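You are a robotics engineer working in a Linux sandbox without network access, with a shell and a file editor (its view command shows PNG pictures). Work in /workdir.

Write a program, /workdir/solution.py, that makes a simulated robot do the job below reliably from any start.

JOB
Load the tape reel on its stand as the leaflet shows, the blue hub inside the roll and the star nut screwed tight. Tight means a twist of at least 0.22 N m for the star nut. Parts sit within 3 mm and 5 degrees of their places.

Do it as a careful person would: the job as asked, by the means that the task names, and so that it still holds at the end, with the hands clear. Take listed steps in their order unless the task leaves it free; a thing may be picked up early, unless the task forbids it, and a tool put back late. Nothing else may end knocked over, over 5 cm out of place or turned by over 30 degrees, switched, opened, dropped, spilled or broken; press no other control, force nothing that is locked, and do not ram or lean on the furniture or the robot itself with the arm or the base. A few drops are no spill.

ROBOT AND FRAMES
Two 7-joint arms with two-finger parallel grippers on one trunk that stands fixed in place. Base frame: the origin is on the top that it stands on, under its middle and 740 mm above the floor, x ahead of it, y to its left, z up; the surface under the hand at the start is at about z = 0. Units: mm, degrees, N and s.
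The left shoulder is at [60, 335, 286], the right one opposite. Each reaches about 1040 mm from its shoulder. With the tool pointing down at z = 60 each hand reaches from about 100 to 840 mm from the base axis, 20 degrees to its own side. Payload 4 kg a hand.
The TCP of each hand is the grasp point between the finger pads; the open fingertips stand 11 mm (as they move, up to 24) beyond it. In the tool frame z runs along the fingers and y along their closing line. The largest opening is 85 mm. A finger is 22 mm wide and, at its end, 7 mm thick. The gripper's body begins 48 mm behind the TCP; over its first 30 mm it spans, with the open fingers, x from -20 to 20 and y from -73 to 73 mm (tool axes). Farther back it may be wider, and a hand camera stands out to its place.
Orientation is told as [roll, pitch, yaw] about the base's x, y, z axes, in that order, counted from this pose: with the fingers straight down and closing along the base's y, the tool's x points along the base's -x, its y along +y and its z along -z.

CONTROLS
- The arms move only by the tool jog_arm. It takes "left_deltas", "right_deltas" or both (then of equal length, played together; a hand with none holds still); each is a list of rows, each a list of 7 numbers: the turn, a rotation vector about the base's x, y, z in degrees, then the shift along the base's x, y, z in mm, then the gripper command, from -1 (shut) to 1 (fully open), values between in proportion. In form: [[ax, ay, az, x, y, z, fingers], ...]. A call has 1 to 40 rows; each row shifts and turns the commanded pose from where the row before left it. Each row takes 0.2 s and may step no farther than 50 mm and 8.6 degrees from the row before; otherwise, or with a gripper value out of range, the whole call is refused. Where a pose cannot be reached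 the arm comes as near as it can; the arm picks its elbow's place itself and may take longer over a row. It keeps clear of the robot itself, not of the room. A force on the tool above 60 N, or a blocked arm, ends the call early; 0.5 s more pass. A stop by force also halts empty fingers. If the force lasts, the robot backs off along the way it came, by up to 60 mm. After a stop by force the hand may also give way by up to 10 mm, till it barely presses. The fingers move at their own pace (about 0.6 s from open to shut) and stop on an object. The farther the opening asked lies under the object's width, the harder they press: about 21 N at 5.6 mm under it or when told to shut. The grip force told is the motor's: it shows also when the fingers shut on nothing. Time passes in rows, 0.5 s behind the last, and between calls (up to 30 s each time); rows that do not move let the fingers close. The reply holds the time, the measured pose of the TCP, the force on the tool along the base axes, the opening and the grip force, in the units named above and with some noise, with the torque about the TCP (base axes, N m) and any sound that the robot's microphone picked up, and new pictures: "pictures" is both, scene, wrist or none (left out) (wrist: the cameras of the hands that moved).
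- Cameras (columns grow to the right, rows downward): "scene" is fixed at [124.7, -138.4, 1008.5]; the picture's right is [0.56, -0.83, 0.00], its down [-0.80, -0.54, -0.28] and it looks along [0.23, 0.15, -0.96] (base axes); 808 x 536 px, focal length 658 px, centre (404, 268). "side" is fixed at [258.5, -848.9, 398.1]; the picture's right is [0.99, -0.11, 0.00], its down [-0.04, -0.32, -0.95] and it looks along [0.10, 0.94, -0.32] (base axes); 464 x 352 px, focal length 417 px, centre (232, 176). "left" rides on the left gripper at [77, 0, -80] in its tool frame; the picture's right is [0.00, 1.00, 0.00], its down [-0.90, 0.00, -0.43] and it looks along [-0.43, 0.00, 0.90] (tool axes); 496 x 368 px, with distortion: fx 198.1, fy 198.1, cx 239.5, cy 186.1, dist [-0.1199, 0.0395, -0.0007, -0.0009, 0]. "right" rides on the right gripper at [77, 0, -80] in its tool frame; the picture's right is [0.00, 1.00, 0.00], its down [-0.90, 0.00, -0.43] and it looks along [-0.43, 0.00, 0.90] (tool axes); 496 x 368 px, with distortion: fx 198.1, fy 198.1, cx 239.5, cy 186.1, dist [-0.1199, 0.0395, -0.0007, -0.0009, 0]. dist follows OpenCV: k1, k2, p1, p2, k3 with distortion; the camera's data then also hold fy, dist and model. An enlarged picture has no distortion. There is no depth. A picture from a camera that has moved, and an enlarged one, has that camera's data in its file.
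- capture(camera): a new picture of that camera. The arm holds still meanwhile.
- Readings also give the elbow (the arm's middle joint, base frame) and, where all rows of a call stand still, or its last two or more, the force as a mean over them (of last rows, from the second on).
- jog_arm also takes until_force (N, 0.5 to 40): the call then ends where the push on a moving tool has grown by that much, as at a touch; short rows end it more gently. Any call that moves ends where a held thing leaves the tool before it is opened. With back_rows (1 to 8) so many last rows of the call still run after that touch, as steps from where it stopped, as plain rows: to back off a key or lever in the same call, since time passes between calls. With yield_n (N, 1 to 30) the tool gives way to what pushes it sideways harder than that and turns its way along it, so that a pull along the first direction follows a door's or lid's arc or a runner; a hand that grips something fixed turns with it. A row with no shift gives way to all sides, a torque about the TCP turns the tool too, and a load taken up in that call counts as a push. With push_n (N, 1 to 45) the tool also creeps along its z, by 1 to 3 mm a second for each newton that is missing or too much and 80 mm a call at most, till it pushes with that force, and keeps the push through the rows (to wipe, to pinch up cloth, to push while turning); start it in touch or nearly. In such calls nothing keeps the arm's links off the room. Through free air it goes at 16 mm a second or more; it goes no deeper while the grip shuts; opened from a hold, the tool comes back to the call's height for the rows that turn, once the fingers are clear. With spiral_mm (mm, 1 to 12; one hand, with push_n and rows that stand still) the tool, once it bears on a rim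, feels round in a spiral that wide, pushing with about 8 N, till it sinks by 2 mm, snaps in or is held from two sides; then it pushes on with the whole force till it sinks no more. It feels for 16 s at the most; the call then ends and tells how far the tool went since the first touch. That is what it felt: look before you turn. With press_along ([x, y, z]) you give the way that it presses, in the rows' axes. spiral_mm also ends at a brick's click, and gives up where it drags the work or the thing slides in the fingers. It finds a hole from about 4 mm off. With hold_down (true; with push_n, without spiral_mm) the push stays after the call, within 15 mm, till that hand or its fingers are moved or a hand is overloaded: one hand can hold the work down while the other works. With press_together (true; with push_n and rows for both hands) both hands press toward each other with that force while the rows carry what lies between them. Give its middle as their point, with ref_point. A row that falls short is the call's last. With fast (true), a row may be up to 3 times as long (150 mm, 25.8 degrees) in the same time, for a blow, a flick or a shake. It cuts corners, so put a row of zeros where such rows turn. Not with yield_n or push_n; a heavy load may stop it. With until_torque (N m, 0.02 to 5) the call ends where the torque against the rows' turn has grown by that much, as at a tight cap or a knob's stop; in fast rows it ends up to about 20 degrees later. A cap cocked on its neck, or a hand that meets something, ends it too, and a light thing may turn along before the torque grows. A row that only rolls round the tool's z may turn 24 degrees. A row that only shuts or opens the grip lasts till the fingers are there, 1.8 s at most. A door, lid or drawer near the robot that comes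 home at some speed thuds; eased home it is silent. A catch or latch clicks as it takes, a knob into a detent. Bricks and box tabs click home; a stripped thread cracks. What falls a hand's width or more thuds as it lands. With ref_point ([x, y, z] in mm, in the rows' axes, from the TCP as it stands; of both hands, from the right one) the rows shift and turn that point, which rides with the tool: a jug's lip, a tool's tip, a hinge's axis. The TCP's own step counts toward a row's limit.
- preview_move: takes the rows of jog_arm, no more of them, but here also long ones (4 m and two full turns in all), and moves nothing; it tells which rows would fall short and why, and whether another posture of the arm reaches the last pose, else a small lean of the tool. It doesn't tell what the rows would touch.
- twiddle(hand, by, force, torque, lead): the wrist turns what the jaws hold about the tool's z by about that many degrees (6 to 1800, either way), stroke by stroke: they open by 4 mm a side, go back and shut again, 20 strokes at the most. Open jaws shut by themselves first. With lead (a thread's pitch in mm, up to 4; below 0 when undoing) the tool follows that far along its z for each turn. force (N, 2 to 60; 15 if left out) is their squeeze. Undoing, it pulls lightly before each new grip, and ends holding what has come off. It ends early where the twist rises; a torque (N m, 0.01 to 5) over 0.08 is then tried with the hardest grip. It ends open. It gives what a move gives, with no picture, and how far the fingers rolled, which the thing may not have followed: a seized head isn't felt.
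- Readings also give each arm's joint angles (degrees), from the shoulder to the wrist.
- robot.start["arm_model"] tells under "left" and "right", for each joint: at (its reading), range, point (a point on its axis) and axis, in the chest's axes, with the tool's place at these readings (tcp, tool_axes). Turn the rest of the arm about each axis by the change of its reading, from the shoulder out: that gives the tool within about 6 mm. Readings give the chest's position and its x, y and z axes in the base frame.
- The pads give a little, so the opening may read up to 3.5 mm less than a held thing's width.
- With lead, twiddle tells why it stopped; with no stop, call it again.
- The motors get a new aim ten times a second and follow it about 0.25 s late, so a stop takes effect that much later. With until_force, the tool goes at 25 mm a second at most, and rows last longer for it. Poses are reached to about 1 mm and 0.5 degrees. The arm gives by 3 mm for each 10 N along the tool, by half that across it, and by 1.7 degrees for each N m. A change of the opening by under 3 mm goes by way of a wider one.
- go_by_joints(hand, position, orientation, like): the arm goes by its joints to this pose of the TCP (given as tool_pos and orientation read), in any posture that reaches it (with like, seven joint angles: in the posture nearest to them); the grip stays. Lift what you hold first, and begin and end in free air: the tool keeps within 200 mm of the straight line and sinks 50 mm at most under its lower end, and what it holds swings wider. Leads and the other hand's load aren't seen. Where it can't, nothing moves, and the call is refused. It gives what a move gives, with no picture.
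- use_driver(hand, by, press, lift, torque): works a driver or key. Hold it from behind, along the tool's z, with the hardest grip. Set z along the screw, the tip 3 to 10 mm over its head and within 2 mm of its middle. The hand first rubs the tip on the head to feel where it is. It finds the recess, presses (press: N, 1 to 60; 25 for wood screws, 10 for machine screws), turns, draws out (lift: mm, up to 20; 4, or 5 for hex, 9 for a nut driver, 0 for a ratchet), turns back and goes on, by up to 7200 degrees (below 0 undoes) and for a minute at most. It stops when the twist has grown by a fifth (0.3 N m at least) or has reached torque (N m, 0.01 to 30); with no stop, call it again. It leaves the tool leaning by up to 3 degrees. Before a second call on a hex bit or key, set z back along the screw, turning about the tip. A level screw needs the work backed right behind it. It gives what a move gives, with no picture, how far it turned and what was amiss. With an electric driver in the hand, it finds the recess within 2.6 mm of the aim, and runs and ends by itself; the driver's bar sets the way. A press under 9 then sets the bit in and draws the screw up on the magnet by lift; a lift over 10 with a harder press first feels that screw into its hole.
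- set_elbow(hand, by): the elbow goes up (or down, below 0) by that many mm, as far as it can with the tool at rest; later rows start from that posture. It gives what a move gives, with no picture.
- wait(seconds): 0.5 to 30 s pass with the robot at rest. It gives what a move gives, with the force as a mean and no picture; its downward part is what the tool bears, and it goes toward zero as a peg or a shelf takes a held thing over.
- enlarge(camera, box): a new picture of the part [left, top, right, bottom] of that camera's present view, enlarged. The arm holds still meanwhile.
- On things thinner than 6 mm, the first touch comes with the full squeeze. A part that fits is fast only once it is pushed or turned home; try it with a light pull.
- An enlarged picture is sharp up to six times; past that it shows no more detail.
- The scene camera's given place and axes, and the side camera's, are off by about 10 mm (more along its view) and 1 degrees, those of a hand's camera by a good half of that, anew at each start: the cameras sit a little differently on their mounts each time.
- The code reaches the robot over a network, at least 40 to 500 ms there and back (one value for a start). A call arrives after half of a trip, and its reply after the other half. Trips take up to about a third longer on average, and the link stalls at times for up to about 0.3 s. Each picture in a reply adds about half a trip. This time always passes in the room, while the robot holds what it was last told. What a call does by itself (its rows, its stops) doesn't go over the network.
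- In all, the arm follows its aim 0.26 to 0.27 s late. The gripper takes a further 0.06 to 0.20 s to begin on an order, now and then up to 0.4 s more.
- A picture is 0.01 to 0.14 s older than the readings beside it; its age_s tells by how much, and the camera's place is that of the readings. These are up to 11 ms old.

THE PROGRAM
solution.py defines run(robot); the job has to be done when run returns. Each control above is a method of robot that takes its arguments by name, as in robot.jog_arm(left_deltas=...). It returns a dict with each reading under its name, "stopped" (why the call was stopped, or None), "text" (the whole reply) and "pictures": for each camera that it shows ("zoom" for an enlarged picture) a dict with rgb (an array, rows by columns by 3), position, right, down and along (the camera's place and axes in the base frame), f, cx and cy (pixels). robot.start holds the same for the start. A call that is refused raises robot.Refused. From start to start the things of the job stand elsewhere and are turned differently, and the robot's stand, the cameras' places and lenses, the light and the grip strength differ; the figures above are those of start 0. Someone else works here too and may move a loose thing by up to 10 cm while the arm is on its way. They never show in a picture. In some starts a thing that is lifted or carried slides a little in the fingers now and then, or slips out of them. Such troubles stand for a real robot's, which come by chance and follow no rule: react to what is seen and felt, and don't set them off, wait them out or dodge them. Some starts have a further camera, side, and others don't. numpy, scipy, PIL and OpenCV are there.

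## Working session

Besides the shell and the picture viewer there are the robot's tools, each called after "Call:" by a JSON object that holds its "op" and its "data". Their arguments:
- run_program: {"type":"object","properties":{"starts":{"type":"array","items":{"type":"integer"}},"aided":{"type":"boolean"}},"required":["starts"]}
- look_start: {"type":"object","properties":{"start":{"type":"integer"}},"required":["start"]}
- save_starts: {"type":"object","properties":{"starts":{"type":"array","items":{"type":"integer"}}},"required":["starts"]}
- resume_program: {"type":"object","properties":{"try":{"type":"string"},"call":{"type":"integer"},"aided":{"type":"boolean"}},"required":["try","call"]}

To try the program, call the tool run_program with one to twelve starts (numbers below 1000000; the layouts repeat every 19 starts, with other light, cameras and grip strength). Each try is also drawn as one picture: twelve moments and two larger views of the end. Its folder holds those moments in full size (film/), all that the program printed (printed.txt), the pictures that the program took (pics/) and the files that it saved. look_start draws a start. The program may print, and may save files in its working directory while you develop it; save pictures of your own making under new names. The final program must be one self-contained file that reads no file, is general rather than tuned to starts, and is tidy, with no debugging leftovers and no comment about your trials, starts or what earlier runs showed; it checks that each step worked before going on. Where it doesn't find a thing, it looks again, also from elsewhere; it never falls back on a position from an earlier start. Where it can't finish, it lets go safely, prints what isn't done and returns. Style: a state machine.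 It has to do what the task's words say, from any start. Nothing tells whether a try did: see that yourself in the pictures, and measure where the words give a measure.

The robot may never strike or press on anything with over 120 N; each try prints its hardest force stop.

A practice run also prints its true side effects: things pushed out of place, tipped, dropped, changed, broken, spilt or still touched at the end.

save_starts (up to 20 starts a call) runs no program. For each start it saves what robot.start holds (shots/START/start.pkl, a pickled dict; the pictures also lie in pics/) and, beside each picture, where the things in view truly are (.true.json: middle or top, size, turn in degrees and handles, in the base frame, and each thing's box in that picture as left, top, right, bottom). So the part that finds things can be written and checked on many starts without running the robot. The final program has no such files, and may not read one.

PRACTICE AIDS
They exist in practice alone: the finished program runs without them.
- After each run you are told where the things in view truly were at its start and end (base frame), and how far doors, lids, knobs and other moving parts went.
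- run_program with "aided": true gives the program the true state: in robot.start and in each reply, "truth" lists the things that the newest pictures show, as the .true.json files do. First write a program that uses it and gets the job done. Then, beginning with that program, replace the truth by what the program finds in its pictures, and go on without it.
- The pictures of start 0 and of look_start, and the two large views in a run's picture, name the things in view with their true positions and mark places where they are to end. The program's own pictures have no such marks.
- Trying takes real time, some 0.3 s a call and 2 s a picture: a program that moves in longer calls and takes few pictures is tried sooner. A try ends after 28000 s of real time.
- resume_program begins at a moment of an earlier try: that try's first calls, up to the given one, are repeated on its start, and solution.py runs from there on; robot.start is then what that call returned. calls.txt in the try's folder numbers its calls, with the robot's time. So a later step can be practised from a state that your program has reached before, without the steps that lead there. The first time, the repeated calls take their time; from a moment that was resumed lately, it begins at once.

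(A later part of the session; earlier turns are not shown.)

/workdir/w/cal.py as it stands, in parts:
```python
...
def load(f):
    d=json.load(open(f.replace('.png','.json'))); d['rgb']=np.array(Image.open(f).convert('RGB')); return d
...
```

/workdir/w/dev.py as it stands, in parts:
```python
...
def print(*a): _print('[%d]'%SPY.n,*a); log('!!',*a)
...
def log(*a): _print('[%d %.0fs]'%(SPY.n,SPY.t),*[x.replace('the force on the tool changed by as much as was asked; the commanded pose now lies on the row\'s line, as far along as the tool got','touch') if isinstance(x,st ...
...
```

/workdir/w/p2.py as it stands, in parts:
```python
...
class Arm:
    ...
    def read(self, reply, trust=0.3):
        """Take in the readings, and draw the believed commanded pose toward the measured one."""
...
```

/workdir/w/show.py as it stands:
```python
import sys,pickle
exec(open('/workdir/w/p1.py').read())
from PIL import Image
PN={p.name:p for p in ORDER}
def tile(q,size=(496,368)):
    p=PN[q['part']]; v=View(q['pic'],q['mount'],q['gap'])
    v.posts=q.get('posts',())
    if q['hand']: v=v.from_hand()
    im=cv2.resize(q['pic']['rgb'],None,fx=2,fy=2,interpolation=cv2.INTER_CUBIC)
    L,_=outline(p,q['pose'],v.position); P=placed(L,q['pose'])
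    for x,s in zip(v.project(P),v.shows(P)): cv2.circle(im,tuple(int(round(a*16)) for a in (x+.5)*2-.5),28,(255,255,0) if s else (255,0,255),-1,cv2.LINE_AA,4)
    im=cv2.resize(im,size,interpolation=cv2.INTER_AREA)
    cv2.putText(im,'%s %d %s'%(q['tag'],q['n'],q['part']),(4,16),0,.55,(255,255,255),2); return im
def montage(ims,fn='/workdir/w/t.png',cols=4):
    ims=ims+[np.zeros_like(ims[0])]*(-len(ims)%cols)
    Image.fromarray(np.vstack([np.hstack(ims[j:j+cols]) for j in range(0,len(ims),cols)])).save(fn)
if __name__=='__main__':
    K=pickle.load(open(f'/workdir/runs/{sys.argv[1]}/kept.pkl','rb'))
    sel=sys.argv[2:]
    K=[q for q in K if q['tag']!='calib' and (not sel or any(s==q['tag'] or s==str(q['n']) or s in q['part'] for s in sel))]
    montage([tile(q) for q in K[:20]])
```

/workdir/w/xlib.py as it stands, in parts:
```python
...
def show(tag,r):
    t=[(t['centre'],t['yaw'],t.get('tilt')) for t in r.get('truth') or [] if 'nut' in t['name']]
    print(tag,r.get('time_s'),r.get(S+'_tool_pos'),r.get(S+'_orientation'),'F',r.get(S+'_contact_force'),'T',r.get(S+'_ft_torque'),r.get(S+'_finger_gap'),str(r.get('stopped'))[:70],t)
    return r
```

Call:
{"op": "run_program", "data": {"starts": [0,1,2,4,6,8,10,11,12,13,14,18], "aided": true}}

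```text
start 0: the program ran to its end; ended at 1040 s after 637 calls; force stops 0; side effects: none; picture: runs/021_start0/film.png
truly, at the start (base frame, mm): cork brake ring middle [434.0, 265.0, 5.0], turned 2.0 degrees; grey flange middle [141.0, 116.0, 8.0], turned 73.0 degrees; fresh tape roll middle [445.0, 114.0, 10.0], turned 163.0 degrees; blue core hub middle [428.0, -29.0, 17.0], turned -91.0 degrees; white flange middle [331.0, -289.0, 8.0], turned -20.0 degrees; thrust collar middle [220.0, -46.0, 6.0], turned 100.0 degrees; star nut middle [485.0, -113.0, 11.0], turned -89.0 degrees; leaflet middle [658.0, -108.0, 133.0], turned -87.0 degrees
truly, at the end (base frame, mm): cork brake ring middle [332.0, -110.0, 35.0], turned 3.0 degrees; grey flange middle [332.0, -110.0, 48.0], turned 70.0 degrees; fresh tape roll middle [332.0, -110.0, 53.0], turned 162.0 degrees; blue core hub middle [332.0, -110.0, 60.0], turned -95.0 degrees; white flange middle [333.0, -110.0, 71.0], turned -19.0 degrees; thrust collar middle [332.0, -110.0, 85.0], turned 103.0 degrees; star nut middle [500.0, -188.0, 11.0], turned -90.0 degrees
[55] carry: dropped on purpose
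[125] carry: dropped on purpose
[184] carry: dropped on purpose
[255] carry: dropped on purpose
[307] carry: dropped on purpose
[359] carry: dropped on purpose
[412] carry: dropped on purpose
[434] grasp: the fingers met something at the star nut
[452] grasp: the fingers met something at the star nut
[469] grasp: the fingers met something at the star nut
[486] grasp: the fingers met something at the star nut
[503] grasp: the fingers met something at the star nut
[520] grasp: the fingers met something at the star nut
[538] grasp: the fingers met something at the star nut
[556] grasp: the fingers met something at the star nut
[573] grasp: the fingers met something at the star nut
[591] grasp: the fingers met something at the star nut
[609] grasp: the fingers met something at the star nut
[629] grasp: the fingers met something at the star nut
[637] Not done: star nut

start 1: the program ran to its end; ended at 1164 s after 722 calls; force stops 0; side effects: none; picture: runs/021_start1/film.png
truly, at the start (base frame, mm): cork brake ring middle [305.0, 64.0, 5.0], turned 22.0 degrees; grey flange middle [462.0, 529.0, 8.0], turned -108.0 degrees; fresh tape roll middle [370.0, 344.0, 10.0], turned -115.0 degrees; blue core hub middle [209.0, 383.0, 17.0], turned -179.0 degrees; white flange middle [155.0, -130.0, 8.0], turned -103.0 degrees; thrust collar middle [399.0, 52.0, 6.0], turned 32.0 degrees; star nut middle [362.0, -36.0, 11.0], turned -64.0 degrees; leaflet middle [649.0, 177.0, 133.0], turned -87.0 degrees
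truly, at the end (base frame, mm): cork brake ring middle [332.0, 190.0, 35.0], turned 14.0 degrees; grey flange middle [332.0, 190.0, 48.0], turned -108.0 degrees; fresh tape roll middle [332.0, 190.0, 53.0], turned -114.0 degrees; blue core hub middle [332.0, 190.0, 60.0], turned -170.0 degrees; white flange middle [332.0, 190.0, 71.0], turned -104.0 degrees; thrust collar middle [332.0, 190.0, 85.0], turned 40.0 degrees; star nut middle [306.0, -114.0, 11.0], turned 55.0 degrees
[52] carry: dropped on purpose
[126] carry: dropped on purpose
[199] carry: dropped on purpose
[265] carry: the blue hub is no longer between the fingers
[322] carry: dropped on purpose
[399] carry: dropped on purpose
[480] carry: dropped on purpose
[511] grasp: the fingers met something at the star nut
[528] grasp: the fingers met something at the star nut
[568] grasp: the fingers met something at the star nut
[585] grasp: the fingers met something at the star nut
[602] grasp: the fingers met something at the star nut
[619] grasp: the fingers met something at the star nut
[636] grasp: the fingers met something at the star nut
[676] grasp: the fingers met something at the star nut
[693] grasp: the fingers met something at the star nut
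[714] set_down: the star nut is no longer between the fingers
[722] Not done: star nut

start 2: the program ran to its end; ended at 989 s after 519 calls; force stops 0; side effects: none; picture: runs/021_start2/film.png
truly, at the start (base frame, mm): cork brake ring middle [311.0, -79.0, 5.0], turned -166.0 degrees; grey flange middle [165.0, -100.0, 8.0], turned 161.0 degrees; fresh tape roll middle [234.0, 86.0, 10.0], turned 157.0 degrees; blue core hub middle [694.0, 108.0, 17.0], turned 117.0 degrees; white flange middle [813.0, -134.0, 8.0], turned 177.0 degrees; thrust collar middle [634.0, -31.0, 6.0], turned -51.0 degrees; star nut middle [410.0, 76.0, 11.0], turned 49.0 degrees; leaflet middle [455.0, 311.0, 133.0], turned 5.0 degrees
truly, at the end (base frame, mm): cork brake ring middle [460.0, -18.0, 35.0], turned -162.0 degrees; grey flange middle [460.0, -18.0, 48.0], turned 165.0 degrees; fresh tape roll middle [460.0, -18.0, 53.0], turned 155.0 degrees; blue core hub middle [460.0, -18.0, 60.0], turned 74.0 degrees; white flange middle [460.0, -18.0, 71.0], turned -178.0 degrees; thrust collar middle [529.0, -19.0, 22.0], turned -97.0 degrees; star nut middle [400.0, 92.0, 11.0], turned 53.0 degrees; leaflet middle [455.0, 311.0, 133.0], turned 5.0 degrees
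[56] carry: dropped on purpose
[114] carry: dropped on purpose
[194] carry: dropped on purpose
[265] carry: dropped on purpose
[288] set_down: the blue hub is no longer between the fingers
[383] carry: dropped on purpose
[457] carry: dropped on purpose
[511] find: the left arm fell short of [150. 369. 145.]
[519] Not done: thrust collar, star nut

start 4: the program ran to its end; ended at 1244 s after 730 calls; force stops 0; side effects: none; picture: runs/021_start4/film.png
truly, at the start (base frame, mm): cork brake ring middle [276.0, 242.0, 5.0], turned 146.0 degrees; grey flange middle [361.0, 387.0, 8.0], turned -94.0 degrees; fresh tape roll middle [410.0, 228.0, 10.0], turned -91.0 degrees; blue core hub middle [186.0, 89.0, 17.0], turned -152.0 degrees; white flange middle [574.0, -203.0, 8.0], turned 132.0 degrees; thrust collar middle [445.0, -49.0, 6.0], turned 104.0 degrees; star nut middle [414.0, 62.0, 11.0], turned -19.0 degrees; leaflet middle [632.0, 155.0, 133.0], turned -81.0 degrees
truly, at the end (base frame, mm): cork brake ring middle [332.0, 90.0, 35.0], turned 132.0 degrees; grey flange middle [332.0, 90.0, 48.0], turned -97.0 degrees; fresh tape roll middle [332.0, 90.0, 53.0], turned -91.0 degrees; blue core hub middle [332.0, 90.0, 60.0], turned 132.0 degrees; white flange middle [332.0, 90.0, 71.0], turned 134.0 degrees; thrust collar middle [332.0, 90.0, 85.0], turned 92.0 degrees; star nut middle [383.0, -31.0, 11.0], turned -115.0 degrees
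[52] carry: dropped on purpose
[123] carry: dropped on purpose
[195] carry: dropped on purpose
[242] carry: dropped on purpose
[337] carry: dropped on purpose
[404] grasp: the thrust collar is no longer where it was
[428] carry: dropped on purpose
[483] carry: dropped on purpose
[531] thread: the star nut has turned in the fingers
[551] grasp: the fingers met something at the star nut
[569] grasp: the fingers met something at the star nut
[613] grasp: the fingers met something at the star nut
[629] grasp: the fingers met something at the star nut
[666] grasp: the star nut is no longer where it was
[705] grasp: the fingers met something at the star nut
[722] grasp: the fingers met something at the star nut
[730] Not done: star nut

start 6: the program ran to its end; ended at 1302 s after 586 calls; force stops 0; side effects: none; picture: runs/021_start6/film.png
truly, at the start (base frame, mm): cork brake ring middle [434.0, -139.0, 5.0], turned 36.0 degrees; grey flange middle [191.0, -7.0, 8.0], turned -40.0 degrees; fresh tape roll middle [426.0, 118.0, 10.0], turned -179.0 degrees; blue core hub middle [680.0, -102.0, 17.0], turned -106.0 degrees; white flange middle [732.0, 70.0, 8.0], turned -104.0 degrees; thrust collar middle [560.0, 83.0, 6.0], turned 33.0 degrees; star nut middle [517.0, -150.0, 11.0], turned 145.0 degrees; leaflet middle [435.0, 317.0, 133.0], turned -4.0 degrees
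truly, at the end (base frame, mm): cork brake ring middle [460.0, -18.0, 35.0], turned 35.0 degrees; grey flange middle [460.0, -18.0, 48.0], turned -39.0 degrees; fresh tape roll middle [460.0, -18.0, 53.0], turned 177.0 degrees; blue core hub middle [460.0, -18.0, 60.0], turned -114.0 degrees; white flange middle [460.0, -17.0, 71.0], turned -131.0 degrees; thrust collar middle [460.0, -18.0, 85.0], turned 27.0 degrees; star nut middle [460.0, -18.0, 101.0], turned -123.0 degrees; leaflet middle [435.0, 317.0, 133.0], turned -4.0 degrees
[56] carry: dropped on purpose
[135] carry: the right arm was stopped: stopped in row 7 (right hand): the held thing left the tool; the commanded pose is now the measured one
[147] grasp: the grey flange is no longer where it was
[201] carry: dropped on purpose
[274] carry: dropped on purpose
[328] carry: dropped on purpose
[402] carry: dropped on purpose
[502] carry: dropped on purpose
[586] The reel is loaded and the star nut is tight.

start 8: the program ran to its end; ended at 1872 s after 843 calls; force stops 0; side effects: none; picture: runs/021_start8/film.png
truly, at the start (base frame, mm): cork brake ring middle [440.0, 92.0, 5.0], turned 147.0 degrees; grey flange middle [446.0, 424.0, 8.0], turned 107.0 degrees; fresh tape roll middle [217.0, 242.0, 10.0], turned 35.0 degrees; blue core hub middle [156.0, 92.0, 17.0], turned -10.0 degrees; white flange middle [477.0, -276.0, 8.0], turned 40.0 degrees; thrust collar middle [153.0, 0.0, 6.0], turned 147.0 degrees; star nut middle [371.0, 211.0, 11.0], turned -102.0 degrees; leaflet middle [660.0, 61.0, 133.0], turned -93.0 degrees
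truly, at the end (base frame, mm): 
[52] carry: dropped on purpose
[101] carry: dropped on purpose
[194] carry: dropped on purpose
[421] carry: dropped on purpose
[499] carry: dropped on purpose
[527] carry: the left arm was stopped: stopped in row 7 (left hand): the held thing left the tool; the commanded pose is now the measured one
[578] carry: dropped on purpose
[629] carry: dropped on purpose
[655] grasp: the fingers met something at the star nut
[670] grasp: the star nut is no longer where it was
[684] grasp: the star nut is no longer where it was
[699] grasp: the star nut is no longer where it was
[716] grasp: the fingers met something at the star nut
[755] grasp: the star nut is no longer where it was
[769] grasp: the star nut is no longer where it was
[787] grasp: the fingers met something at the star nut
[803] grasp: the fingers met something at the star nut
[818] grasp: the star nut is no longer where it was
[835] grasp: the fingers met something at the star nut
[843] Not done: star nut

start 10: the program ran to its end; ended at 1307 s after 668 calls; force stops 0; side effects: none; picture: runs/021_start10/film.png
truly, at the start (base frame, mm): cork brake ring middle [511.0, -98.0, 5.0], turned 98.0 degrees; grey flange middle [713.0, 148.0, 8.0], turned -120.0 degrees; fresh tape roll middle [695.0, -48.0, 10.0], turned 180.0 degrees; blue core hub middle [551.0, 127.0, 17.0], turned 129.0 degrees; white flange middle [241.0, -60.0, 8.0], turned 21.0 degrees; thrust collar middle [398.0, 127.0, 6.0], turned 141.0 degrees; star nut middle [392.0, -25.0, 11.0], turned -24.0 degrees; leaflet middle [500.0, -320.0, 133.0], turned -177.0 degrees
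truly, at the end (base frame, mm): cork brake ring middle [540.0, 18.0, 35.0], turned 85.0 degrees; grey flange middle [540.0, 18.0, 48.0], turned -120.0 degrees; fresh tape roll middle [541.0, 18.0, 53.0], turned -162.0 degrees; blue core hub middle [603.0, 164.0, 17.0], turned -174.0 degrees; white flange middle [241.0, -60.0, 8.0], turned 21.0 degrees; thrust collar middle [398.0, 127.0, 6.0], turned 141.0 degrees; star nut middle [385.0, -30.0, 11.0], turned -28.0 degrees; leaflet middle [500.0, -320.0, 133.0], turned -177.0 degrees
[52] carry: dropped on purpose
[106] carry: dropped on purpose
[180] carry: dropped on purpose
[253] carry: dropped on purpose
[266] grasp: the blue hub is no longer where it was
[346] grasp: the blue hub is no longer where it was
[367] grasp: the blue hub is no longer where it was
[394] grasp: the blue hub is no longer where it was
[420] grasp: the blue hub is no longer where it was
[441] grasp: the blue hub is no longer where it was
[470] grasp: the blue hub is no longer where it was
[543] grasp: the blue hub is no longer where it was
[570] grasp: the blue hub is no longer where it was
[660] find: the blue hub isn't seen anywhere
[668] Not done: blue hub, white flange, thrust collar, star nut

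start 11: the program ran to its end; ended at 1146 s after 698 calls; force stops 0; side effects: none; picture: runs/021_start11/film.png
truly, at the start (base frame, mm): cork brake ring middle [173.0, 243.0, 5.0], turned 30.0 degrees; grey flange middle [316.0, 420.0, 8.0], turned -103.0 degrees; fresh tape roll middle [422.0, 250.0, 10.0], turned -90.0 degrees; blue core hub middle [221.0, -26.0, 17.0], turned -173.0 degrees; white flange middle [447.0, -217.0, 8.0], turned -132.0 degrees; thrust collar middle [234.0, 125.0, 6.0], turned -36.0 degrees; star nut middle [471.0, 106.0, 11.0], turned -116.0 degrees; leaflet middle [668.0, 119.0, 133.0], turned -86.0 degrees
truly, at the end (base frame, mm): cork brake ring middle [332.0, 90.0, 35.0], turned 28.0 degrees; grey flange middle [332.0, 90.0, 48.0], turned -109.0 degrees; fresh tape roll middle [332.0, 90.0, 53.0], turned -90.0 degrees; blue core hub middle [332.0, 90.0, 60.0], turned -167.0 degrees; white flange middle [332.0, 90.0, 71.0], turned -132.0 degrees; thrust collar middle [332.0, 90.0, 85.0], turned 165.0 degrees; star nut middle [386.0, 385.0, 11.0], turned 85.0 degrees
[72] carry: dropped on purpose
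[119] carry: dropped on purpose
[189] carry: dropped on purpose
[238] carry: dropped on purpose
[317] carry: dropped on purpose
[397] carry: dropped on purpose
[447] carry: dropped on purpose
[492] grasp: the star nut is no longer where it was
[554] grasp: the star nut is no longer where it was
[660] grasp: the star nut is no longer where it was
[674] grasp: the star nut is no longer where it was
[690] grasp: the fingers met something at the star nut
[698] Not done: star nut

start 12: the program ran to its end; ended at 997 s after 513 calls; force stops 0; side effects: none; picture: runs/021_start12/film.png
truly, at the start (base frame, mm): cork brake ring middle [440.0, -192.0, 5.0], turned -87.0 degrees; grey flange middle [211.0, -185.0, 8.0], turned -159.0 degrees; fresh tape roll middle [244.0, 66.0, 10.0], turned 13.0 degrees; blue core hub middle [702.0, -13.0, 17.0], turned 71.0 degrees; white flange middle [866.0, -69.0, 8.0], turned -130.0 degrees; thrust collar middle [599.0, -104.0, 6.0], turned -109.0 degrees; star nut middle [378.0, 95.0, 11.0], turned -157.0 degrees; leaflet middle [529.0, 282.0, 133.0], turned -3.0 degrees
truly, at the end (base frame, mm): cork brake ring middle [460.0, -18.0, 35.0], turned -72.0 degrees; grey flange middle [460.0, -18.0, 48.0], turned -157.0 degrees; fresh tape roll middle [460.0, -18.0, 53.0], turned 27.0 degrees; blue core hub middle [460.0, -18.0, 60.0], turned 69.0 degrees; white flange middle [460.0, -18.0, 71.0], turned -131.0 degrees; thrust collar middle [531.0, -33.0, 22.0], turned -100.0 degrees; star nut middle [395.0, 117.0, 11.0], turned -168.0 degrees; leaflet middle [529.0, 282.0, 133.0], turned -3.0 degrees
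[56] carry: dropped on purpose
[114] carry: dropped on purpose
[189] carry: dropped on purpose
[226] seat: the tape roll is no longer between the fingers
[241] grasp: the blue hub is no longer where it was
[265] carry: dropped on purpose
[372] carry: dropped on purpose
[445] carry: dropped on purpose
[505] find: the thrust collar isn't seen anywhere
[513] Not done: thrust collar, star nut

start 13: the program ran to its end; ended at 1086 s after 635 calls; force stops 0; side effects: none; picture: runs/021_start13/film.png
truly, at the start (base frame, mm): cork brake ring middle [237.0, 26.0, 5.0], turned 84.0 degrees; grey flange middle [188.0, 293.0, 8.0], turned -89.0 degrees; fresh tape roll middle [408.0, 276.0, 10.0], turned 179.0 degrees; blue core hub middle [344.0, -51.0, 17.0], turned 88.0 degrees; white flange middle [300.0, -218.0, 8.0], turned -131.0 degrees; thrust collar middle [474.0, 90.0, 6.0], turned -161.0 degrees; star nut middle [191.0, 113.0, 11.0], turned -164.0 degrees; leaflet middle [643.0, 199.0, 133.0], turned -82.0 degrees
truly, at the end (base frame, mm): cork brake ring middle [332.0, 90.0, 35.0], turned 82.0 degrees; grey flange middle [332.0, 90.0, 48.0], turned -90.0 degrees; fresh tape roll middle [333.0, 91.0, 53.0], turned 176.0 degrees; blue core hub middle [403.0, -48.0, 17.0], turned -23.0 degrees; white flange middle [300.0, -218.0, 8.0], turned -131.0 degrees; thrust collar middle [474.0, 90.0, 6.0], turned -161.0 degrees; star nut middle [191.0, 113.0, 11.0], turned -164.0 degrees
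[53] carry: dropped on purpose
[142] carry: the left arm was stopped: stopped in row 3 (left hand): the held thing left the tool; the commanded pose is now the measured one
[194] carry: dropped on purpose
[265] carry: dropped on purpose
[281] grasp: the blue hub is no longer where it was
[300] grasp: the blue hub is no longer where it was
[348] grasp: the blue hub is no longer where it was
[360] grasp: the blue hub is no longer where it was
[407] grasp: the blue hub is no longer where it was
[456] grasp: the blue hub is no longer where it was
[468] grasp: the blue hub is no longer where it was
[516] grasp: the blue hub is no longer where it was
[545] grasp: the blue hub is no longer where it was
[564] grasp: the blue hub is no longer where it was
[615] grasp: the blue hub is no longer where it was
[627] grasp: the blue hub is no longer where it was
[635] Not done: blue hub, white flange, thrust collar, star nut

start 14: the program ran to its end; ended at 1073 s after 542 calls; force stops 0; side effects: none; picture: runs/021_start14/film.png
truly, at the start (base frame, mm): cork brake ring middle [186.0, 198.0, 5.0], turned 155.0 degrees; grey flange middle [253.0, 439.0, 8.0], turned 0.0 degrees; fresh tape roll middle [451.0, 232.0, 10.0], turned 8.0 degrees; blue core hub middle [399.0, 95.0, 17.0], turned -131.0 degrees; white flange middle [370.0, -172.0, 8.0], turned 26.0 degrees; thrust collar middle [408.0, 425.0, 6.0], turned -138.0 degrees; star nut middle [143.0, 30.0, 11.0], turned 102.0 degrees; leaflet middle [648.0, 248.0, 133.0], turned -95.0 degrees
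truly, at the end (base frame, mm): cork brake ring middle [332.0, 190.0, 35.0], turned 149.0 degrees; grey flange middle [332.0, 190.0, 48.0], turned 1.0 degrees; fresh tape roll middle [332.0, 190.0, 53.0], turned 8.0 degrees; blue core hub middle [332.0, 190.0, 60.0], turned -128.0 degrees; white flange middle [332.0, 190.0, 71.0], turned 20.0 degrees; thrust collar middle [332.0, 190.0, 85.0], turned 113.0 degrees; star nut middle [332.0, 190.0, 101.0], turned 102.0 degrees
[47] grasp: the cork ring is no longer where it was
[72] carry: dropped on purpose
[154] carry: dropped on purpose
[236] carry: dropped on purpose
[287] carry: dropped on purpose
[348] carry: dropped on purpose
[403] carry: dropped on purpose
[452] carry: dropped on purpose
[542] The reel is loaded and the star nut is tight.

start 18: the program ran to its end; ended at 1082 s after 534 calls; force stops 0; side effects: none; picture: runs/021_start18/film.png
truly, at the start (base frame, mm): cork brake ring middle [567.0, 118.0, 5.0], turned 15.0 degrees; grey flange middle [887.0, 31.0, 8.0], turned 118.0 degrees; fresh tape roll middle [600.0, -91.0, 10.0], turned 178.0 degrees; blue core hub middle [696.0, 27.0, 17.0], turned 171.0 degrees; white flange middle [245.0, 64.0, 8.0], turned -38.0 degrees; thrust collar middle [320.0, -105.0, 6.0], turned 115.0 degrees; star nut middle [475.0, 197.0, 11.0], turned -25.0 degrees; leaflet middle [453.0, -281.0, 133.0], turned -179.0 degrees
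truly, at the end (base frame, mm): cork brake ring middle [540.0, 18.0, 35.0], turned -42.0 degrees; grey flange middle [540.0, 18.0, 48.0], turned 118.0 degrees; fresh tape roll middle [540.0, 18.0, 53.0], turned 176.0 degrees; blue core hub middle [540.0, 18.0, 60.0], turned 166.0 degrees; white flange middle [540.0, 18.0, 71.0], turned -42.0 degrees; thrust collar middle [540.0, 18.0, 85.0], turned 118.0 degrees; star nut middle [540.0, 18.0, 101.0], turned 16.0 degrees; leaflet middle [453.0, -281.0, 133.0], turned -179.0 degrees
[51] carry: dropped on purpose
[90] grasp: the grey flange is no longer where it was
[136] carry: dropped on purpose
[187] carry: dropped on purpose
[236] carry: dropped on purpose
[308] carry: dropped on purpose
[388] carry: dropped on purpose
[448] carry: dropped on purpose
[534] The reel is loaded and the star nut is tight.
```

```bash
cd /workdir; python - <<'E'
import glob,re
rows=[]
for d in sorted(glob.glob('runs/021*')):
    L=open(d+'/log.txt').read().split('\n'); part=None
    for i,l in enumerate(L):
        m=re.search(r'== (\w+) (.*)',l)
        if m: part=m.group(2).split()[0]
        if 'DROP' in l:
            land=next(x for x in L[i:] if 'LANDED' in x)
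            # following events until the next DROP
            ev=[]
            for x in L[i+1:]:
                m=re.search(r'== (\w+) (.*)',x)
                if m and m.group(2).split()[0]!=part: break
                if '] found' in x: ev.append('f'+re.search(r'\] (\S+) \[',x[x.index('found'):]).group(1))
                elif '!!' in x and 'purpose' not in x: ev.append('!')
                elif m and m.group(1) in('SET_DOWN','THREAD'): ev.append(m.group(1)[:3])
            rows.append((part,d[9:],l.split('] ',1)[1][:44],land.split('LANDED')[1],' '.join(ev)[:90]))
for r in sorted(rows): print(*r)
E
```

```text
blue start0 DROP at 105 [369.1  -10.77]  [([369.0, -10.0, 17.0], -95.0, 0)] f0.87 THR
blue start10 DROP at 81 [573.8   91.38]  [([603.0, 164.0, 17.0], -174.0, 180)] f0.76 ! f0.69 f0.71 f0.71 f0.71 f0.71 f0.69 f0.7 f0.71 f0.68 f0.75 ! f0.68 f0.69 f0.75 ! f
blue start11 DROP on star nut [-44.94  -5.31] [420.17  97  [([420.0, 97.0, 39.0], -162.0, 56)] f0.48 f0.98 SET f0.93 THR
blue start12 DROP on thrust collar [31.28  9.03] [629.67   [([635.0, -98.0, 25.0], 69.0, 14)] f0.47 f0.85 SET f0.93 THR
blue start13 DROP at 84 [371.01  16.19]  [([403.0, -48.0, 17.0], -23.0, 180)] f0.71 f0.73 ! f0.69 f0.73 ! f0.67 f0.71 f0.64 f0.65 f0.67 f0.67 f0.76 ! f0.73 ! f0.7 f0.71
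blue start14 DROP at 101 [420.5  142.45]  [([414.0, 150.0, 17.0], -128.0, 0)] f0.9 THR
blue start18 DROP at 89 [625.74  -3.65]  [([636.0, -4.0, 36.0], 165.0, 42)] f0.39 f0.99 SET f0.92 THR
blue start2 DROP on star nut [28.35  6.79] [437.97  81.0  [([440.0, 81.0, 31.0], 102.0, 28)] f0.42 f0.99 SET ! f0.46 f0.99 SET f0.92 THR
blue start4 DROP on star nut [-48.32  25.81] [366.92  89  [([371.0, 165.0, 40.0], 146.0, 66)] f0.55 f0.96 SET f0.92 THR
blue start6 DROP at 102 [561.53 -30.96]  [([584.0, -33.0, 17.0], -110.0, 0)] f0.77 THR
blue start8 DROP on thrust collar [23.51 48.28] [177.32   [([178.0, 51.0, 23.0], -10.0, 10)] f0.46 f0.97 SET f0.93 THR
cork start0 DROP at 94 [322.23 -15.29]  [([320.0, -18.0, 5.0], 3.0, 0)] f0.96 THR
cork start1 DROP on thrust collar [-32.82   0.61] [364.5  [([362.0, 52.0, 12.0], 14.0, 19)] f0.53 f0.99 SET f0.98 THR
cork start10 DROP at 72 [518.39 -51.43]  [([520.0, -57.0, 5.0], 85.0, 0)] f0.98 THR
cork start11 DROP at 94 [239.43  72.78]  [([245.0, 70.0, 5.0], 25.0, 0)] f1.0 THR
cork start12 DROP at 97 [ 417.28 -105.2 ]  [([417.0, -105.0, 5.0], -72.0, 0)] f0.92 THR
cork start13 DROP at 91 [270.01  24.1 ]  [([269.0, 21.0, 11.0], 80.0, 16)] f0.64 f1.0 SET f0.98 THR
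cork start14 DROP on tape roll [-58.44 -22.87] [390.11 20  [([389.0, 207.0, 22.0], 143.0, 14)] f0.99 SET f0.99 THR
cork start18 DROP at 55 [565.22  65.66]  [([564.0, 117.0, 5.0], -26.0, 180)] f0.98 THR
cork start2 DROP at 94 [396.78 -85.99]  [([396.0, -87.0, 5.0], -168.0, 0)] f0.97 THR
cork start4 DROP at 64 [312.35 150.97]  [([313.0, 164.0, 12.0], 136.0, 20)] f0.57 f0.99 SET f0.98 THR
cork start6 DROP on blue hub [-43.39 -19.53] [ 638.78 -1  [([630.0, -120.0, 16.0], 36.0, 30)] f0.38 f0.99 SET f1.0 THR
cork start8 DROP at 97 [428.56  78.82]  [([434.0, 76.0, 5.0], 155.0, 0)] f0.96 THR
grey start0 DROP at 83 [262.47 -63.34]  [([257.0, -59.0, 20.0], 70.0, 0)] f0.4 f0.96 THR
grey start1 DROP on tape roll [58.34 27.62] [429.03 376.  [([432.0, 378.0, 24.0], -108.0, 15)] f0.92 SET f0.99 THR
grey start10 DROP at 93 [618.88  66.08]  [([618.0, 71.0, 20.0], -120.0, 11)] f1.0 SET f1.0 THR
grey start11 DROP at 127 [368.28 212.83]  [([367.0, 211.0, 26.0], -103.0, 9)] f0.92 SET f0.99 THR
grey start12 DROP at 114 [371.59 -89.33]  [([368.0, -90.0, 15.0], -157.0, 7)] f0.51 f0.97 SET f0.99 THR
grey start14 DROP at 127 [273.97 302.57]  [([275.0, 305.0, 14.0], 1.0, 6)] f0.51 f0.93 SET f0.99 THR
grey start18 DROP at 141 [605.46 141.71]  [([606.0, 142.0, 8.0], 118.0, 0)] f0.99 THR
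grey start2 DROP at 88 [394.21 -75.38]  [([390.0, -83.0, 17.0], 164.0, 8)] f0.57 f0.99 SET f0.99 THR
grey start4 DROP at 115 [297.61 200.07]  [([294.0, 205.0, 19.0], -97.0, 10)] f0.45 f0.89 SET f1.0 THR
grey start8 DROP at 107 [373.01 189.69]  [([375.0, 178.0, 27.0], 108.0, 6)] f0.43 f0.99 SET f0.99 THR
star start0 DROP at 92 [ 415.98 -145.71]  [([500.0, -188.0, 11.0], -90.0, 180)] f0.69 f0.75 ! f0.69 f0.76 ! f0.67 f0.81 ! f0.68 f0.76 ! f0.63 f0.77 ! f0.69 f0.75 ! f0.64 
star start1 DROP at 89 [330.65 101.58]  [([312.0, -111.0, 11.0], 53.0, 180)] f0.54 f0.56 f0.57 f0.64 f0.78 ! f0.66 f0.81 ! f0.67 f0.83 SET f0.67 f0.81 ! f0.69 f0.81 ! 
star start11 DROP at 93 [409.17 141.98]  [([371.0, 368.0, 11.0], 98.0, 180)] f0.51 f0.55 f0.5 f0.75 SET f0.68 f0.8 ! f0.64 f0.81 SET f0.59 f0.87 SET f0.61 f0.77 ! f0.6
star start14 DROP at 92 [242.29 167.38]  [([255.0, 145.0, 11.0], 12.0, 0)] f0.96 THR !
star start18 DROP at 70 [521.25  84.57]  [([494.0, 168.0, 11.0], -32.0, 0)] f0.96 THR !
star start4 DROP at 72 [403.26  96.81]  [([494.0, 120.0, 11.0], -111.0, 180)] f0.79 THR ! SET f0.59 f0.79 ! f0.62 f0.77 ! f0.59 f0.61 f0.89 SET f0.56 f0.71 f0.56 f0.8 !
star start6 DROP at 79 [453.6  -95.93]  [([448.0, -95.0, 11.0], 146.0, 0)] f0.89 THR !
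star start8 DROP at 81 [371.68 160.96]  [([407.0, 379.0, 11.0], 28.0, 180)] f0.47 f0.53 f0.69 f0.77 ! f0.61 f0.77 ! f0.61 f0.82 ! f0.65 f0.83 ! f0.6 f0.81 ! f0.58 f0.
tape start0 DROP at 90 [388.2  -39.26]  [([389.0, -39.0, 48.0], 163.0, 5)] f0.97 SET f0.99 THR
tape start1 DROP at 126 [366.57 311.8 ]  [([371.0, 314.0, 10.0], -114.0, 0)] f0.98 THR
tape start10 DROP on star nut [ 56.21 -16.56] [450.95 -43  [([441.0, -74.0, 20.0], -162.0, 11)] f0.47 f1.0 SET f1.0 THR
tape start11 DROP at 116 [352.88 204.76]  [([356.0, 213.0, 10.0], -89.0, 0)] f1.0 THR
tape start12 DROP at 113 [366.37  43.34]  [([339.0, 36.0, 10.0], 26.0, 0)] f0.99 THR !
tape start13 DROP at 92 [319.89 181.94]  [([322.0, 174.0, 37.0], 179.0, 30)] f1.0 SET f0.99 THR
tape start14 DROP at 130 [455.69 228.77]  [([456.0, 229.0, 10.0], 8.0, 0)] f0.99 THR
tape start18 DROP on star nut [ 61.87 -37.44] [542.05 158  [([535.0, 164.0, 10.0], 176.0, 0)] f1.0 THR
tape start2 DROP on star nut [-44.48 -13.2 ] [363.81  63  [([368.0, 62.0, 22.0], 156.0, 13)] f0.37 f1.0 SET f0.99 THR
tape start4 DROP at 130 [397.18 201.79]  [([405.0, 205.0, 10.0], -91.0, 0)] f0.98 THR
tape start6 DROP on thrust collar [-29.02  39.93] [531.0  [([531.0, 122.0, 17.0], -179.0, 8)] f0.57 f1.0 SET f0.98 THR
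tape start8 DROP at 85 [310.3  172.58]  [([288.0, 200.0, 30.0], 43.0, 22)] f0.29 f0.99 SET f0.28 f0.98 SET f0.24 f1.0 SET f0.31 f1.0 SET f0.29 f1.0 SET f1.0 SET f1.0
thrust start0 DROP at 64 [269.45 -95.25]  [([162.0, -69.0, 6.0], 102.0, 0)] f0.92 THR
thrust start1 DROP on star nut [25.47 24.51] [390.75  -9.4  [([385.0, -12.0, 17.0], 42.0, 37)] f0.39 f0.96 SET f1.0 THR
thrust start11 DROP at 74 [265.6  124.51]  [([243.0, 133.0, 6.0], 165.0, 180)] f1.0 THR
thrust start12 DROP at 76 [534.34 -37.87]  [([531.0, -33.0, 22.0], -100.0, 90)] f0.64 f0.59 f0.5 f0.57 f0.56 f0.54 f0.56 f0.51 f0.54 f0.61 f0.63 f0.65 f0.55 f0.53 f0.59 !
thrust start14 DROP at 82 [326.47 271.52]  [([327.0, 289.0, 6.0], 142.0, 180)] f1.0 THR
thrust start18 DROP at 64 [478.7   -1.39]  [([368.0, -37.0, 6.0], 117.0, 0)] f1.0 THR
thrust start2 DROP at 73 [533.49 -21.46]  [([529.0, -19.0, 22.0], -97.0, 98)] f0.49 f0.46 f0.64 f0.52 f0.55 f0.52 f0.55 ! !
thrust start4 DROP at 88 [406.54  43.46]  [([406.0, 38.0, 6.0], 92.0, 0)] f0.99 THR
thrust start6 DROP on star nut [21.17 22.63] [ 538.71 -127  [([536.0, -132.0, 19.0], 33.0, 47)] f0.47 f0.64 f0.6 f0.52 f0.41 f0.59 f0.99 SET f1.0 THR
thrust start8 DROP at 77 [255.81  84.47]  [([248.0, 66.0, 6.0], 33.0, 180)] f0.94 THR
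white start0 DROP at 128 [ 344.78 -236.54]  [([344.0, -241.0, 8.0], -19.0, 0)] f0.99 THR
white start1 DROP at 80 [312.07 112.89]  [([304.0, 72.0, 30.0], -102.0, 20)] f0.92 SET f1.0 THR
white start11 DROP at 87 [331.96   3.82]  [([333.0, -31.0, 31.0], -134.0, 21)] f0.95 SET f1.0 THR
white start12 DROP at 112 [554.16 -79.73]  [([558.0, -80.0, 46.0], -129.0, 23)] f0.98 SET f1.0 THR
white start14 DROP at 126 [299.84  67.15]  [([299.0, 62.0, 8.0], 25.0, 0)] f1.0 THR
white start18 DROP at 96 [455.03  63.13]  [([440.0, 73.0, 39.0], -43.0, 29)] f0.91 SET f1.0 THR
white start2 DROP on thrust collar [ -2.69 -46.22] [631.8  [([631.0, -80.0, 16.0], 179.0, 7)] f0.41 f0.9 SET f1.0 THR
white start4 DROP at 80 [355.82  13.66]  [([364.0, -27.0, 31.0], 136.0, 21)] f0.97 SET f1.0 THR
white start6 DROP at 109 [559.52  28.98]  [([587.0, 43.0, 17.0], -125.0, 8)] f0.42 f0.96 SET f0.99 THR
white start8 DROP at 81 [343.95  10.41]  [([350.0, -40.0, 8.0], 44.0, 0)] f1.0 ! f1.0 THR
```

```bash
cd /workdir && sed -n '/DROP at 85/,/FIND blue/p' runs/021_start8/log.txt | grep -vE "RECOVER|now|LOST" | cut -c1-200 | head -60; echo; sed -n '/DROP at 113/,/FIND blue/p' runs/021_start12/log.txt | cut -c1-220 | tail -22; tail -22 runs/021_start2/log.txt | cut -c1-200 | grep -v "^left_\|^right_"; cat > w/t2.py <<'E'
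exec(open('/workdir/w/show.py').read().split("if __name__")[0])
ims=[]
for run,part,sel in (('021_start0','star',(1,2,3)),('021_start8','star',(4,5)),('021_start13','hub',(1,2,3)),('021_start12','collar',(1,2,3)),('021_start2','collar',(1,2,3,4,5))):
    K=[q for q in pickle.load(open(f'/workdir/runs/{run}/kept.pkl','rb')) if part in q['part'] and q['truth'] and q['truth'][0][2]>80]
    ims+=[tile(K[i-1]) for i in sel]
montage(ims)
E
python w/t2.py
```

```text
[191 428s] DROP at 85 [310.3  172.58]
[194 432s] LANDED [([288.0, 200.0, 30.0], 43.0, 22)]
[194 432s] !! carry: dropped on purpose
[199 440s] == FIND tape roll
[199 440s] plan [82.8, 'left', 267.4, 0.0]
[201 445s] plan [1.5, 'left', 139.3, -2.0]
[204 454s] found [289.05 205.48   0.     0.     0.     0.  ] 0.29 [([288.0, 200.0, 30.0], 43.0, 22)]
[206 454s] found [289.54 197.38  20.12 -20.05  -7.97   0.  ] 0.99 [([288.0, 200.0, 30.0], 43.0, 22)]
[206 454s] == GRASP tape roll
[206 454s] plan [15.7, 'left', 109.4, -2.0]
[210 472s] again [289.68 197.43  20.1  -19.97  -8.18   0.  ] 0.99 [([288.0, 200.0, 30.0], 43.0, 22)]
[215 480s] again [289.99 197.37  21.2  -20.5   -8.43   0.  ] 0.99 [([289.0, 200.0, 30.0], 43.0, 23)]
[215 480s] grip [  -4.58   -0.64  -27.75    0.     24.14 -109.42] 53.2
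[215 480s] == SET_DOWN tape roll
[216 487s] spot [320. 460.]
[221 504s] stop stopped in row 10 (left hand): touch [322.   452.91  23.4 ] [-0.1 -0.4 -0.3] [-0.02  0.    0.01] 53.7
[221 504s] set down at -3.78897622507089
[225 511s] == FIND tape roll
[225 511s] plan [0.0, 'left', 206.0, 0.0]
[231 529s] lead 1.0441462993621826 [293.3  198.52]
[231 529s] plan [0.4, 'left', 135.0, 0.0]
[234 533s] found [301.53 195.24   0.     0.     0.     0.  ] 0.28 [([296.0, 194.0, 32.0], 41.0, 24)]
[236 533s] found [297.73 190.41  22.24 -22.26  -8.29   0.  ] 0.98 [([296.0, 194.0, 32.0], 41.0, 24)]
[236 533s] == GRASP tape roll
[236 533s] plan [14.2, 'left', 109.0, 2.0]
[240 551s] again [297.83 190.53  22.52 -22.17  -8.56   0.  ] 0.99 [([296.0, 194.0, 32.0], 41.0, 24)]
[245 559s] again [298.13 190.43  23.16 -22.83  -8.79   0.  ] 0.97 [([296.0, 194.0, 32.0], 41.0, 25)]
[245 559s] grip [  -3.56   -0.6   -28.07    0.     22.45 -109.05] 53.4
[245 559s] == SET_DOWN tape roll
[246 566s] spot [310. 480.]
[251 583s] stop stopped in row 11 (left hand): touch [311.3  472.91  23.5 ] [ 0.1 -0.1  0.9] [0.01 0.03 0.  ] 53.4
[251 583s] set down at -3.780459772016897
[255 590s] == FIND tape roll
[255 590s] plan [0.0, 'left', 210.5, 0.0]
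[261 608s] lead 1.097754716873169 [290.3  201.52]
[261 608s] plan [1.6, 'left', 135.3, -2.0]
[264 613s] found [284.6  192.18   0.     0.     0.     0.  ] 0.24 [([293.0, 197.0, 31.0], 41.0, 23)]
[266 613s] found [294.72 194.55  20.98 -21.22  -7.72   0.  ] 1.0 [([293.0, 197.0, 31.0], 41.0, 23)]
[266 613s] == GRASP tape roll
[266 613s] plan [14.6, 'left', 109.5, 0.0]
[270 630s] again [294.55 194.5   21.29 -21.13  -7.94   0.  ] 1.0 [([293.0, 197.0, 31.0], 41.0, 23)]
[275 638s] again [294.3  194.17  21.97 -21.71  -8.06   0.  ] 0.97 [([293.0, 197.0, 31.0], 41.0, 23)]
[275 638s] grip [  -4.11   -0.31  -28.32    0.     23.15 -109.47] 52.9
[275 638s] == SET_DOWN tape roll
[276 645s] spot [350. 400.]
[281 662s] stop stopped in row 12 (left hand): touch [352.2  392.21  23.5 ] [ 0.7 -0.5  0.7] [ 0.   -0.01  0.02] 52.9
[281 662s] set down at -4.174309506132168
[285 670s] == FIND tape roll
[285 670s] plan [0.0, 'left', 192.9, 0.0]
[291 687s] lead 1.0905382633209229 [296.3  207.52]
[291 687s] plan [1.6, 'left', 137.0, -2.0]
[294 691s] found [300.05 208.03   0.     0.     0.     0.  ] 0.31 [([299.0, 203.0, 30.0], 37.0, 22)]
[296 691s] found [299.86 200.28  20.07 -20.83  -5.71   0.  ] 1.0 [([299.0, 203.0, 30.0], 37.0, 22)]
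[296 691s] == GRASP tape roll
[296 691s] plan [14.1, 'left', 106.0, 0.0]
[300 709s] again [299.88 200.59  20.54 -20.73  -6.05   0.  ] 0.99 [([299.0, 203.0, 30.0], 37.0, 22)]
[305 717s] again [299.62 199.98  21.16 -21.42  -6.21   0.  ] 0.95 [([298.0, 203.0, 31.0], 37.0, 23)]
[305 717s] grip [  -3.43    0.33  -28.84    0.     22.3  -106.04] 53.8
[305 717s] == SET_DOWN tape roll
[306 724s] spot [320. 460.]

[211 417s] hold sunk [0.   0.34 0.66 0.   0.   0.  ] 0.86 [([460.0, -18.0, 119.0], 26.0, 1)] [460.88 -18.47 108.9 ]
[211 417s]    turned [ 0.45  0.3   0.15 -0.04 -1.43  0.  ] 0.93
[216 434s] at entry [-0.23 -0.22  4.66]
[217 437s] == SEAT tape roll
[218 439s] bears at None [ 1.33 -0.78 41.46] [ 0.  -0.4  6. ] [ 0.02  0.02 -0.01]
[219 439s] hold sunk [ 0.   -0.16  2.64  0.    0.    0.  ] 0.7 [([461.0, -18.0, 53.0], 27.0, 0)] [461.99 -19.56  41.46]
[220 442s] bears at None [ 1.31 -0.98 41.9 ] [1.  0.4 6.8] [ 0.    0.02 -0.01]
[221 442s] hold sunk [ 0.   -0.33  3.74  0.    0.    0.  ] 0.53 [([461.0, -18.0, 53.0], 26.0, 0)] [461.98 -19.76  41.9 ]
[222 444s] bears at None [ 1.37 -0.98 41.8 ] [0.6 0.9 7.3] [0.01 0.02 0.  ]
[223 444s] hold sunk [ 0.   -0.52  3.22  0.    0.    0.  ] 0.53 [([461.0, -18.0, 53.0], 26.0, 0)] [462.03 -19.76  41.8 ]
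[224 446s] bears at None [ 1.52 -0.83 41.4 ] [ 0.7  1.5 11.3] [ 0.04 -0.1  -0.02]
[225 446s] hold sunk [ 0.   -0.64  3.88  0.    0.    0.  ] 0.56 [([461.0, -18.0, 53.0], 26.0, 0)] [462.19 -19.61  41.4 ]
[226 449s] stop stopped in row 7 (left hand): touch [461.66 -19.66  65.1 ] [-1.2  1.3  6.5] [ 0.08 -0.04 -0.04] 43.7
[226 449s] !! seat: the tape roll is no longer between the fingers
[226 449s] == RECOVER tape roll
[226 449s] LOST at [462.46 -18.94  47.48] 43.7
[231 459s] now [([460.0, -17.0, 53.0], 27.0, 0)]
[231 459s] == VERIFY tape roll
[232 461s] elbow [304.  214.  610.5]
[233 462s]    -> [294.7 206.  613.1]
[234 462s] verify [-0.13  0.81  0.    0.    0.    0.  ] 1.0 [([460.0, -17.0, 53.0], 27.0, 0)]
[234 462s] == FIND blue hub
left hand out of reach, approached as far as the arm can: row 1 (row 1: joint 4 at its end (1 is at the shoulder); short by 7.0 mm and 1.0 degrees)
left joints allow a turn about the tool's z of: [230.0, -250.0]
chest position: [-0.0, -0.1, 285.6]
chest axes: [[1.0, 0.0, 0.0], [0.0, 1.0, 0.0], [0.0, 0.0, 1.0]]
[511 973s] !! find: the left arm fell short of [150. 369. 145.]
[511 973s] == FINISH thrust collar
[519 989s] !! Not done: thrust collar, star nut
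```

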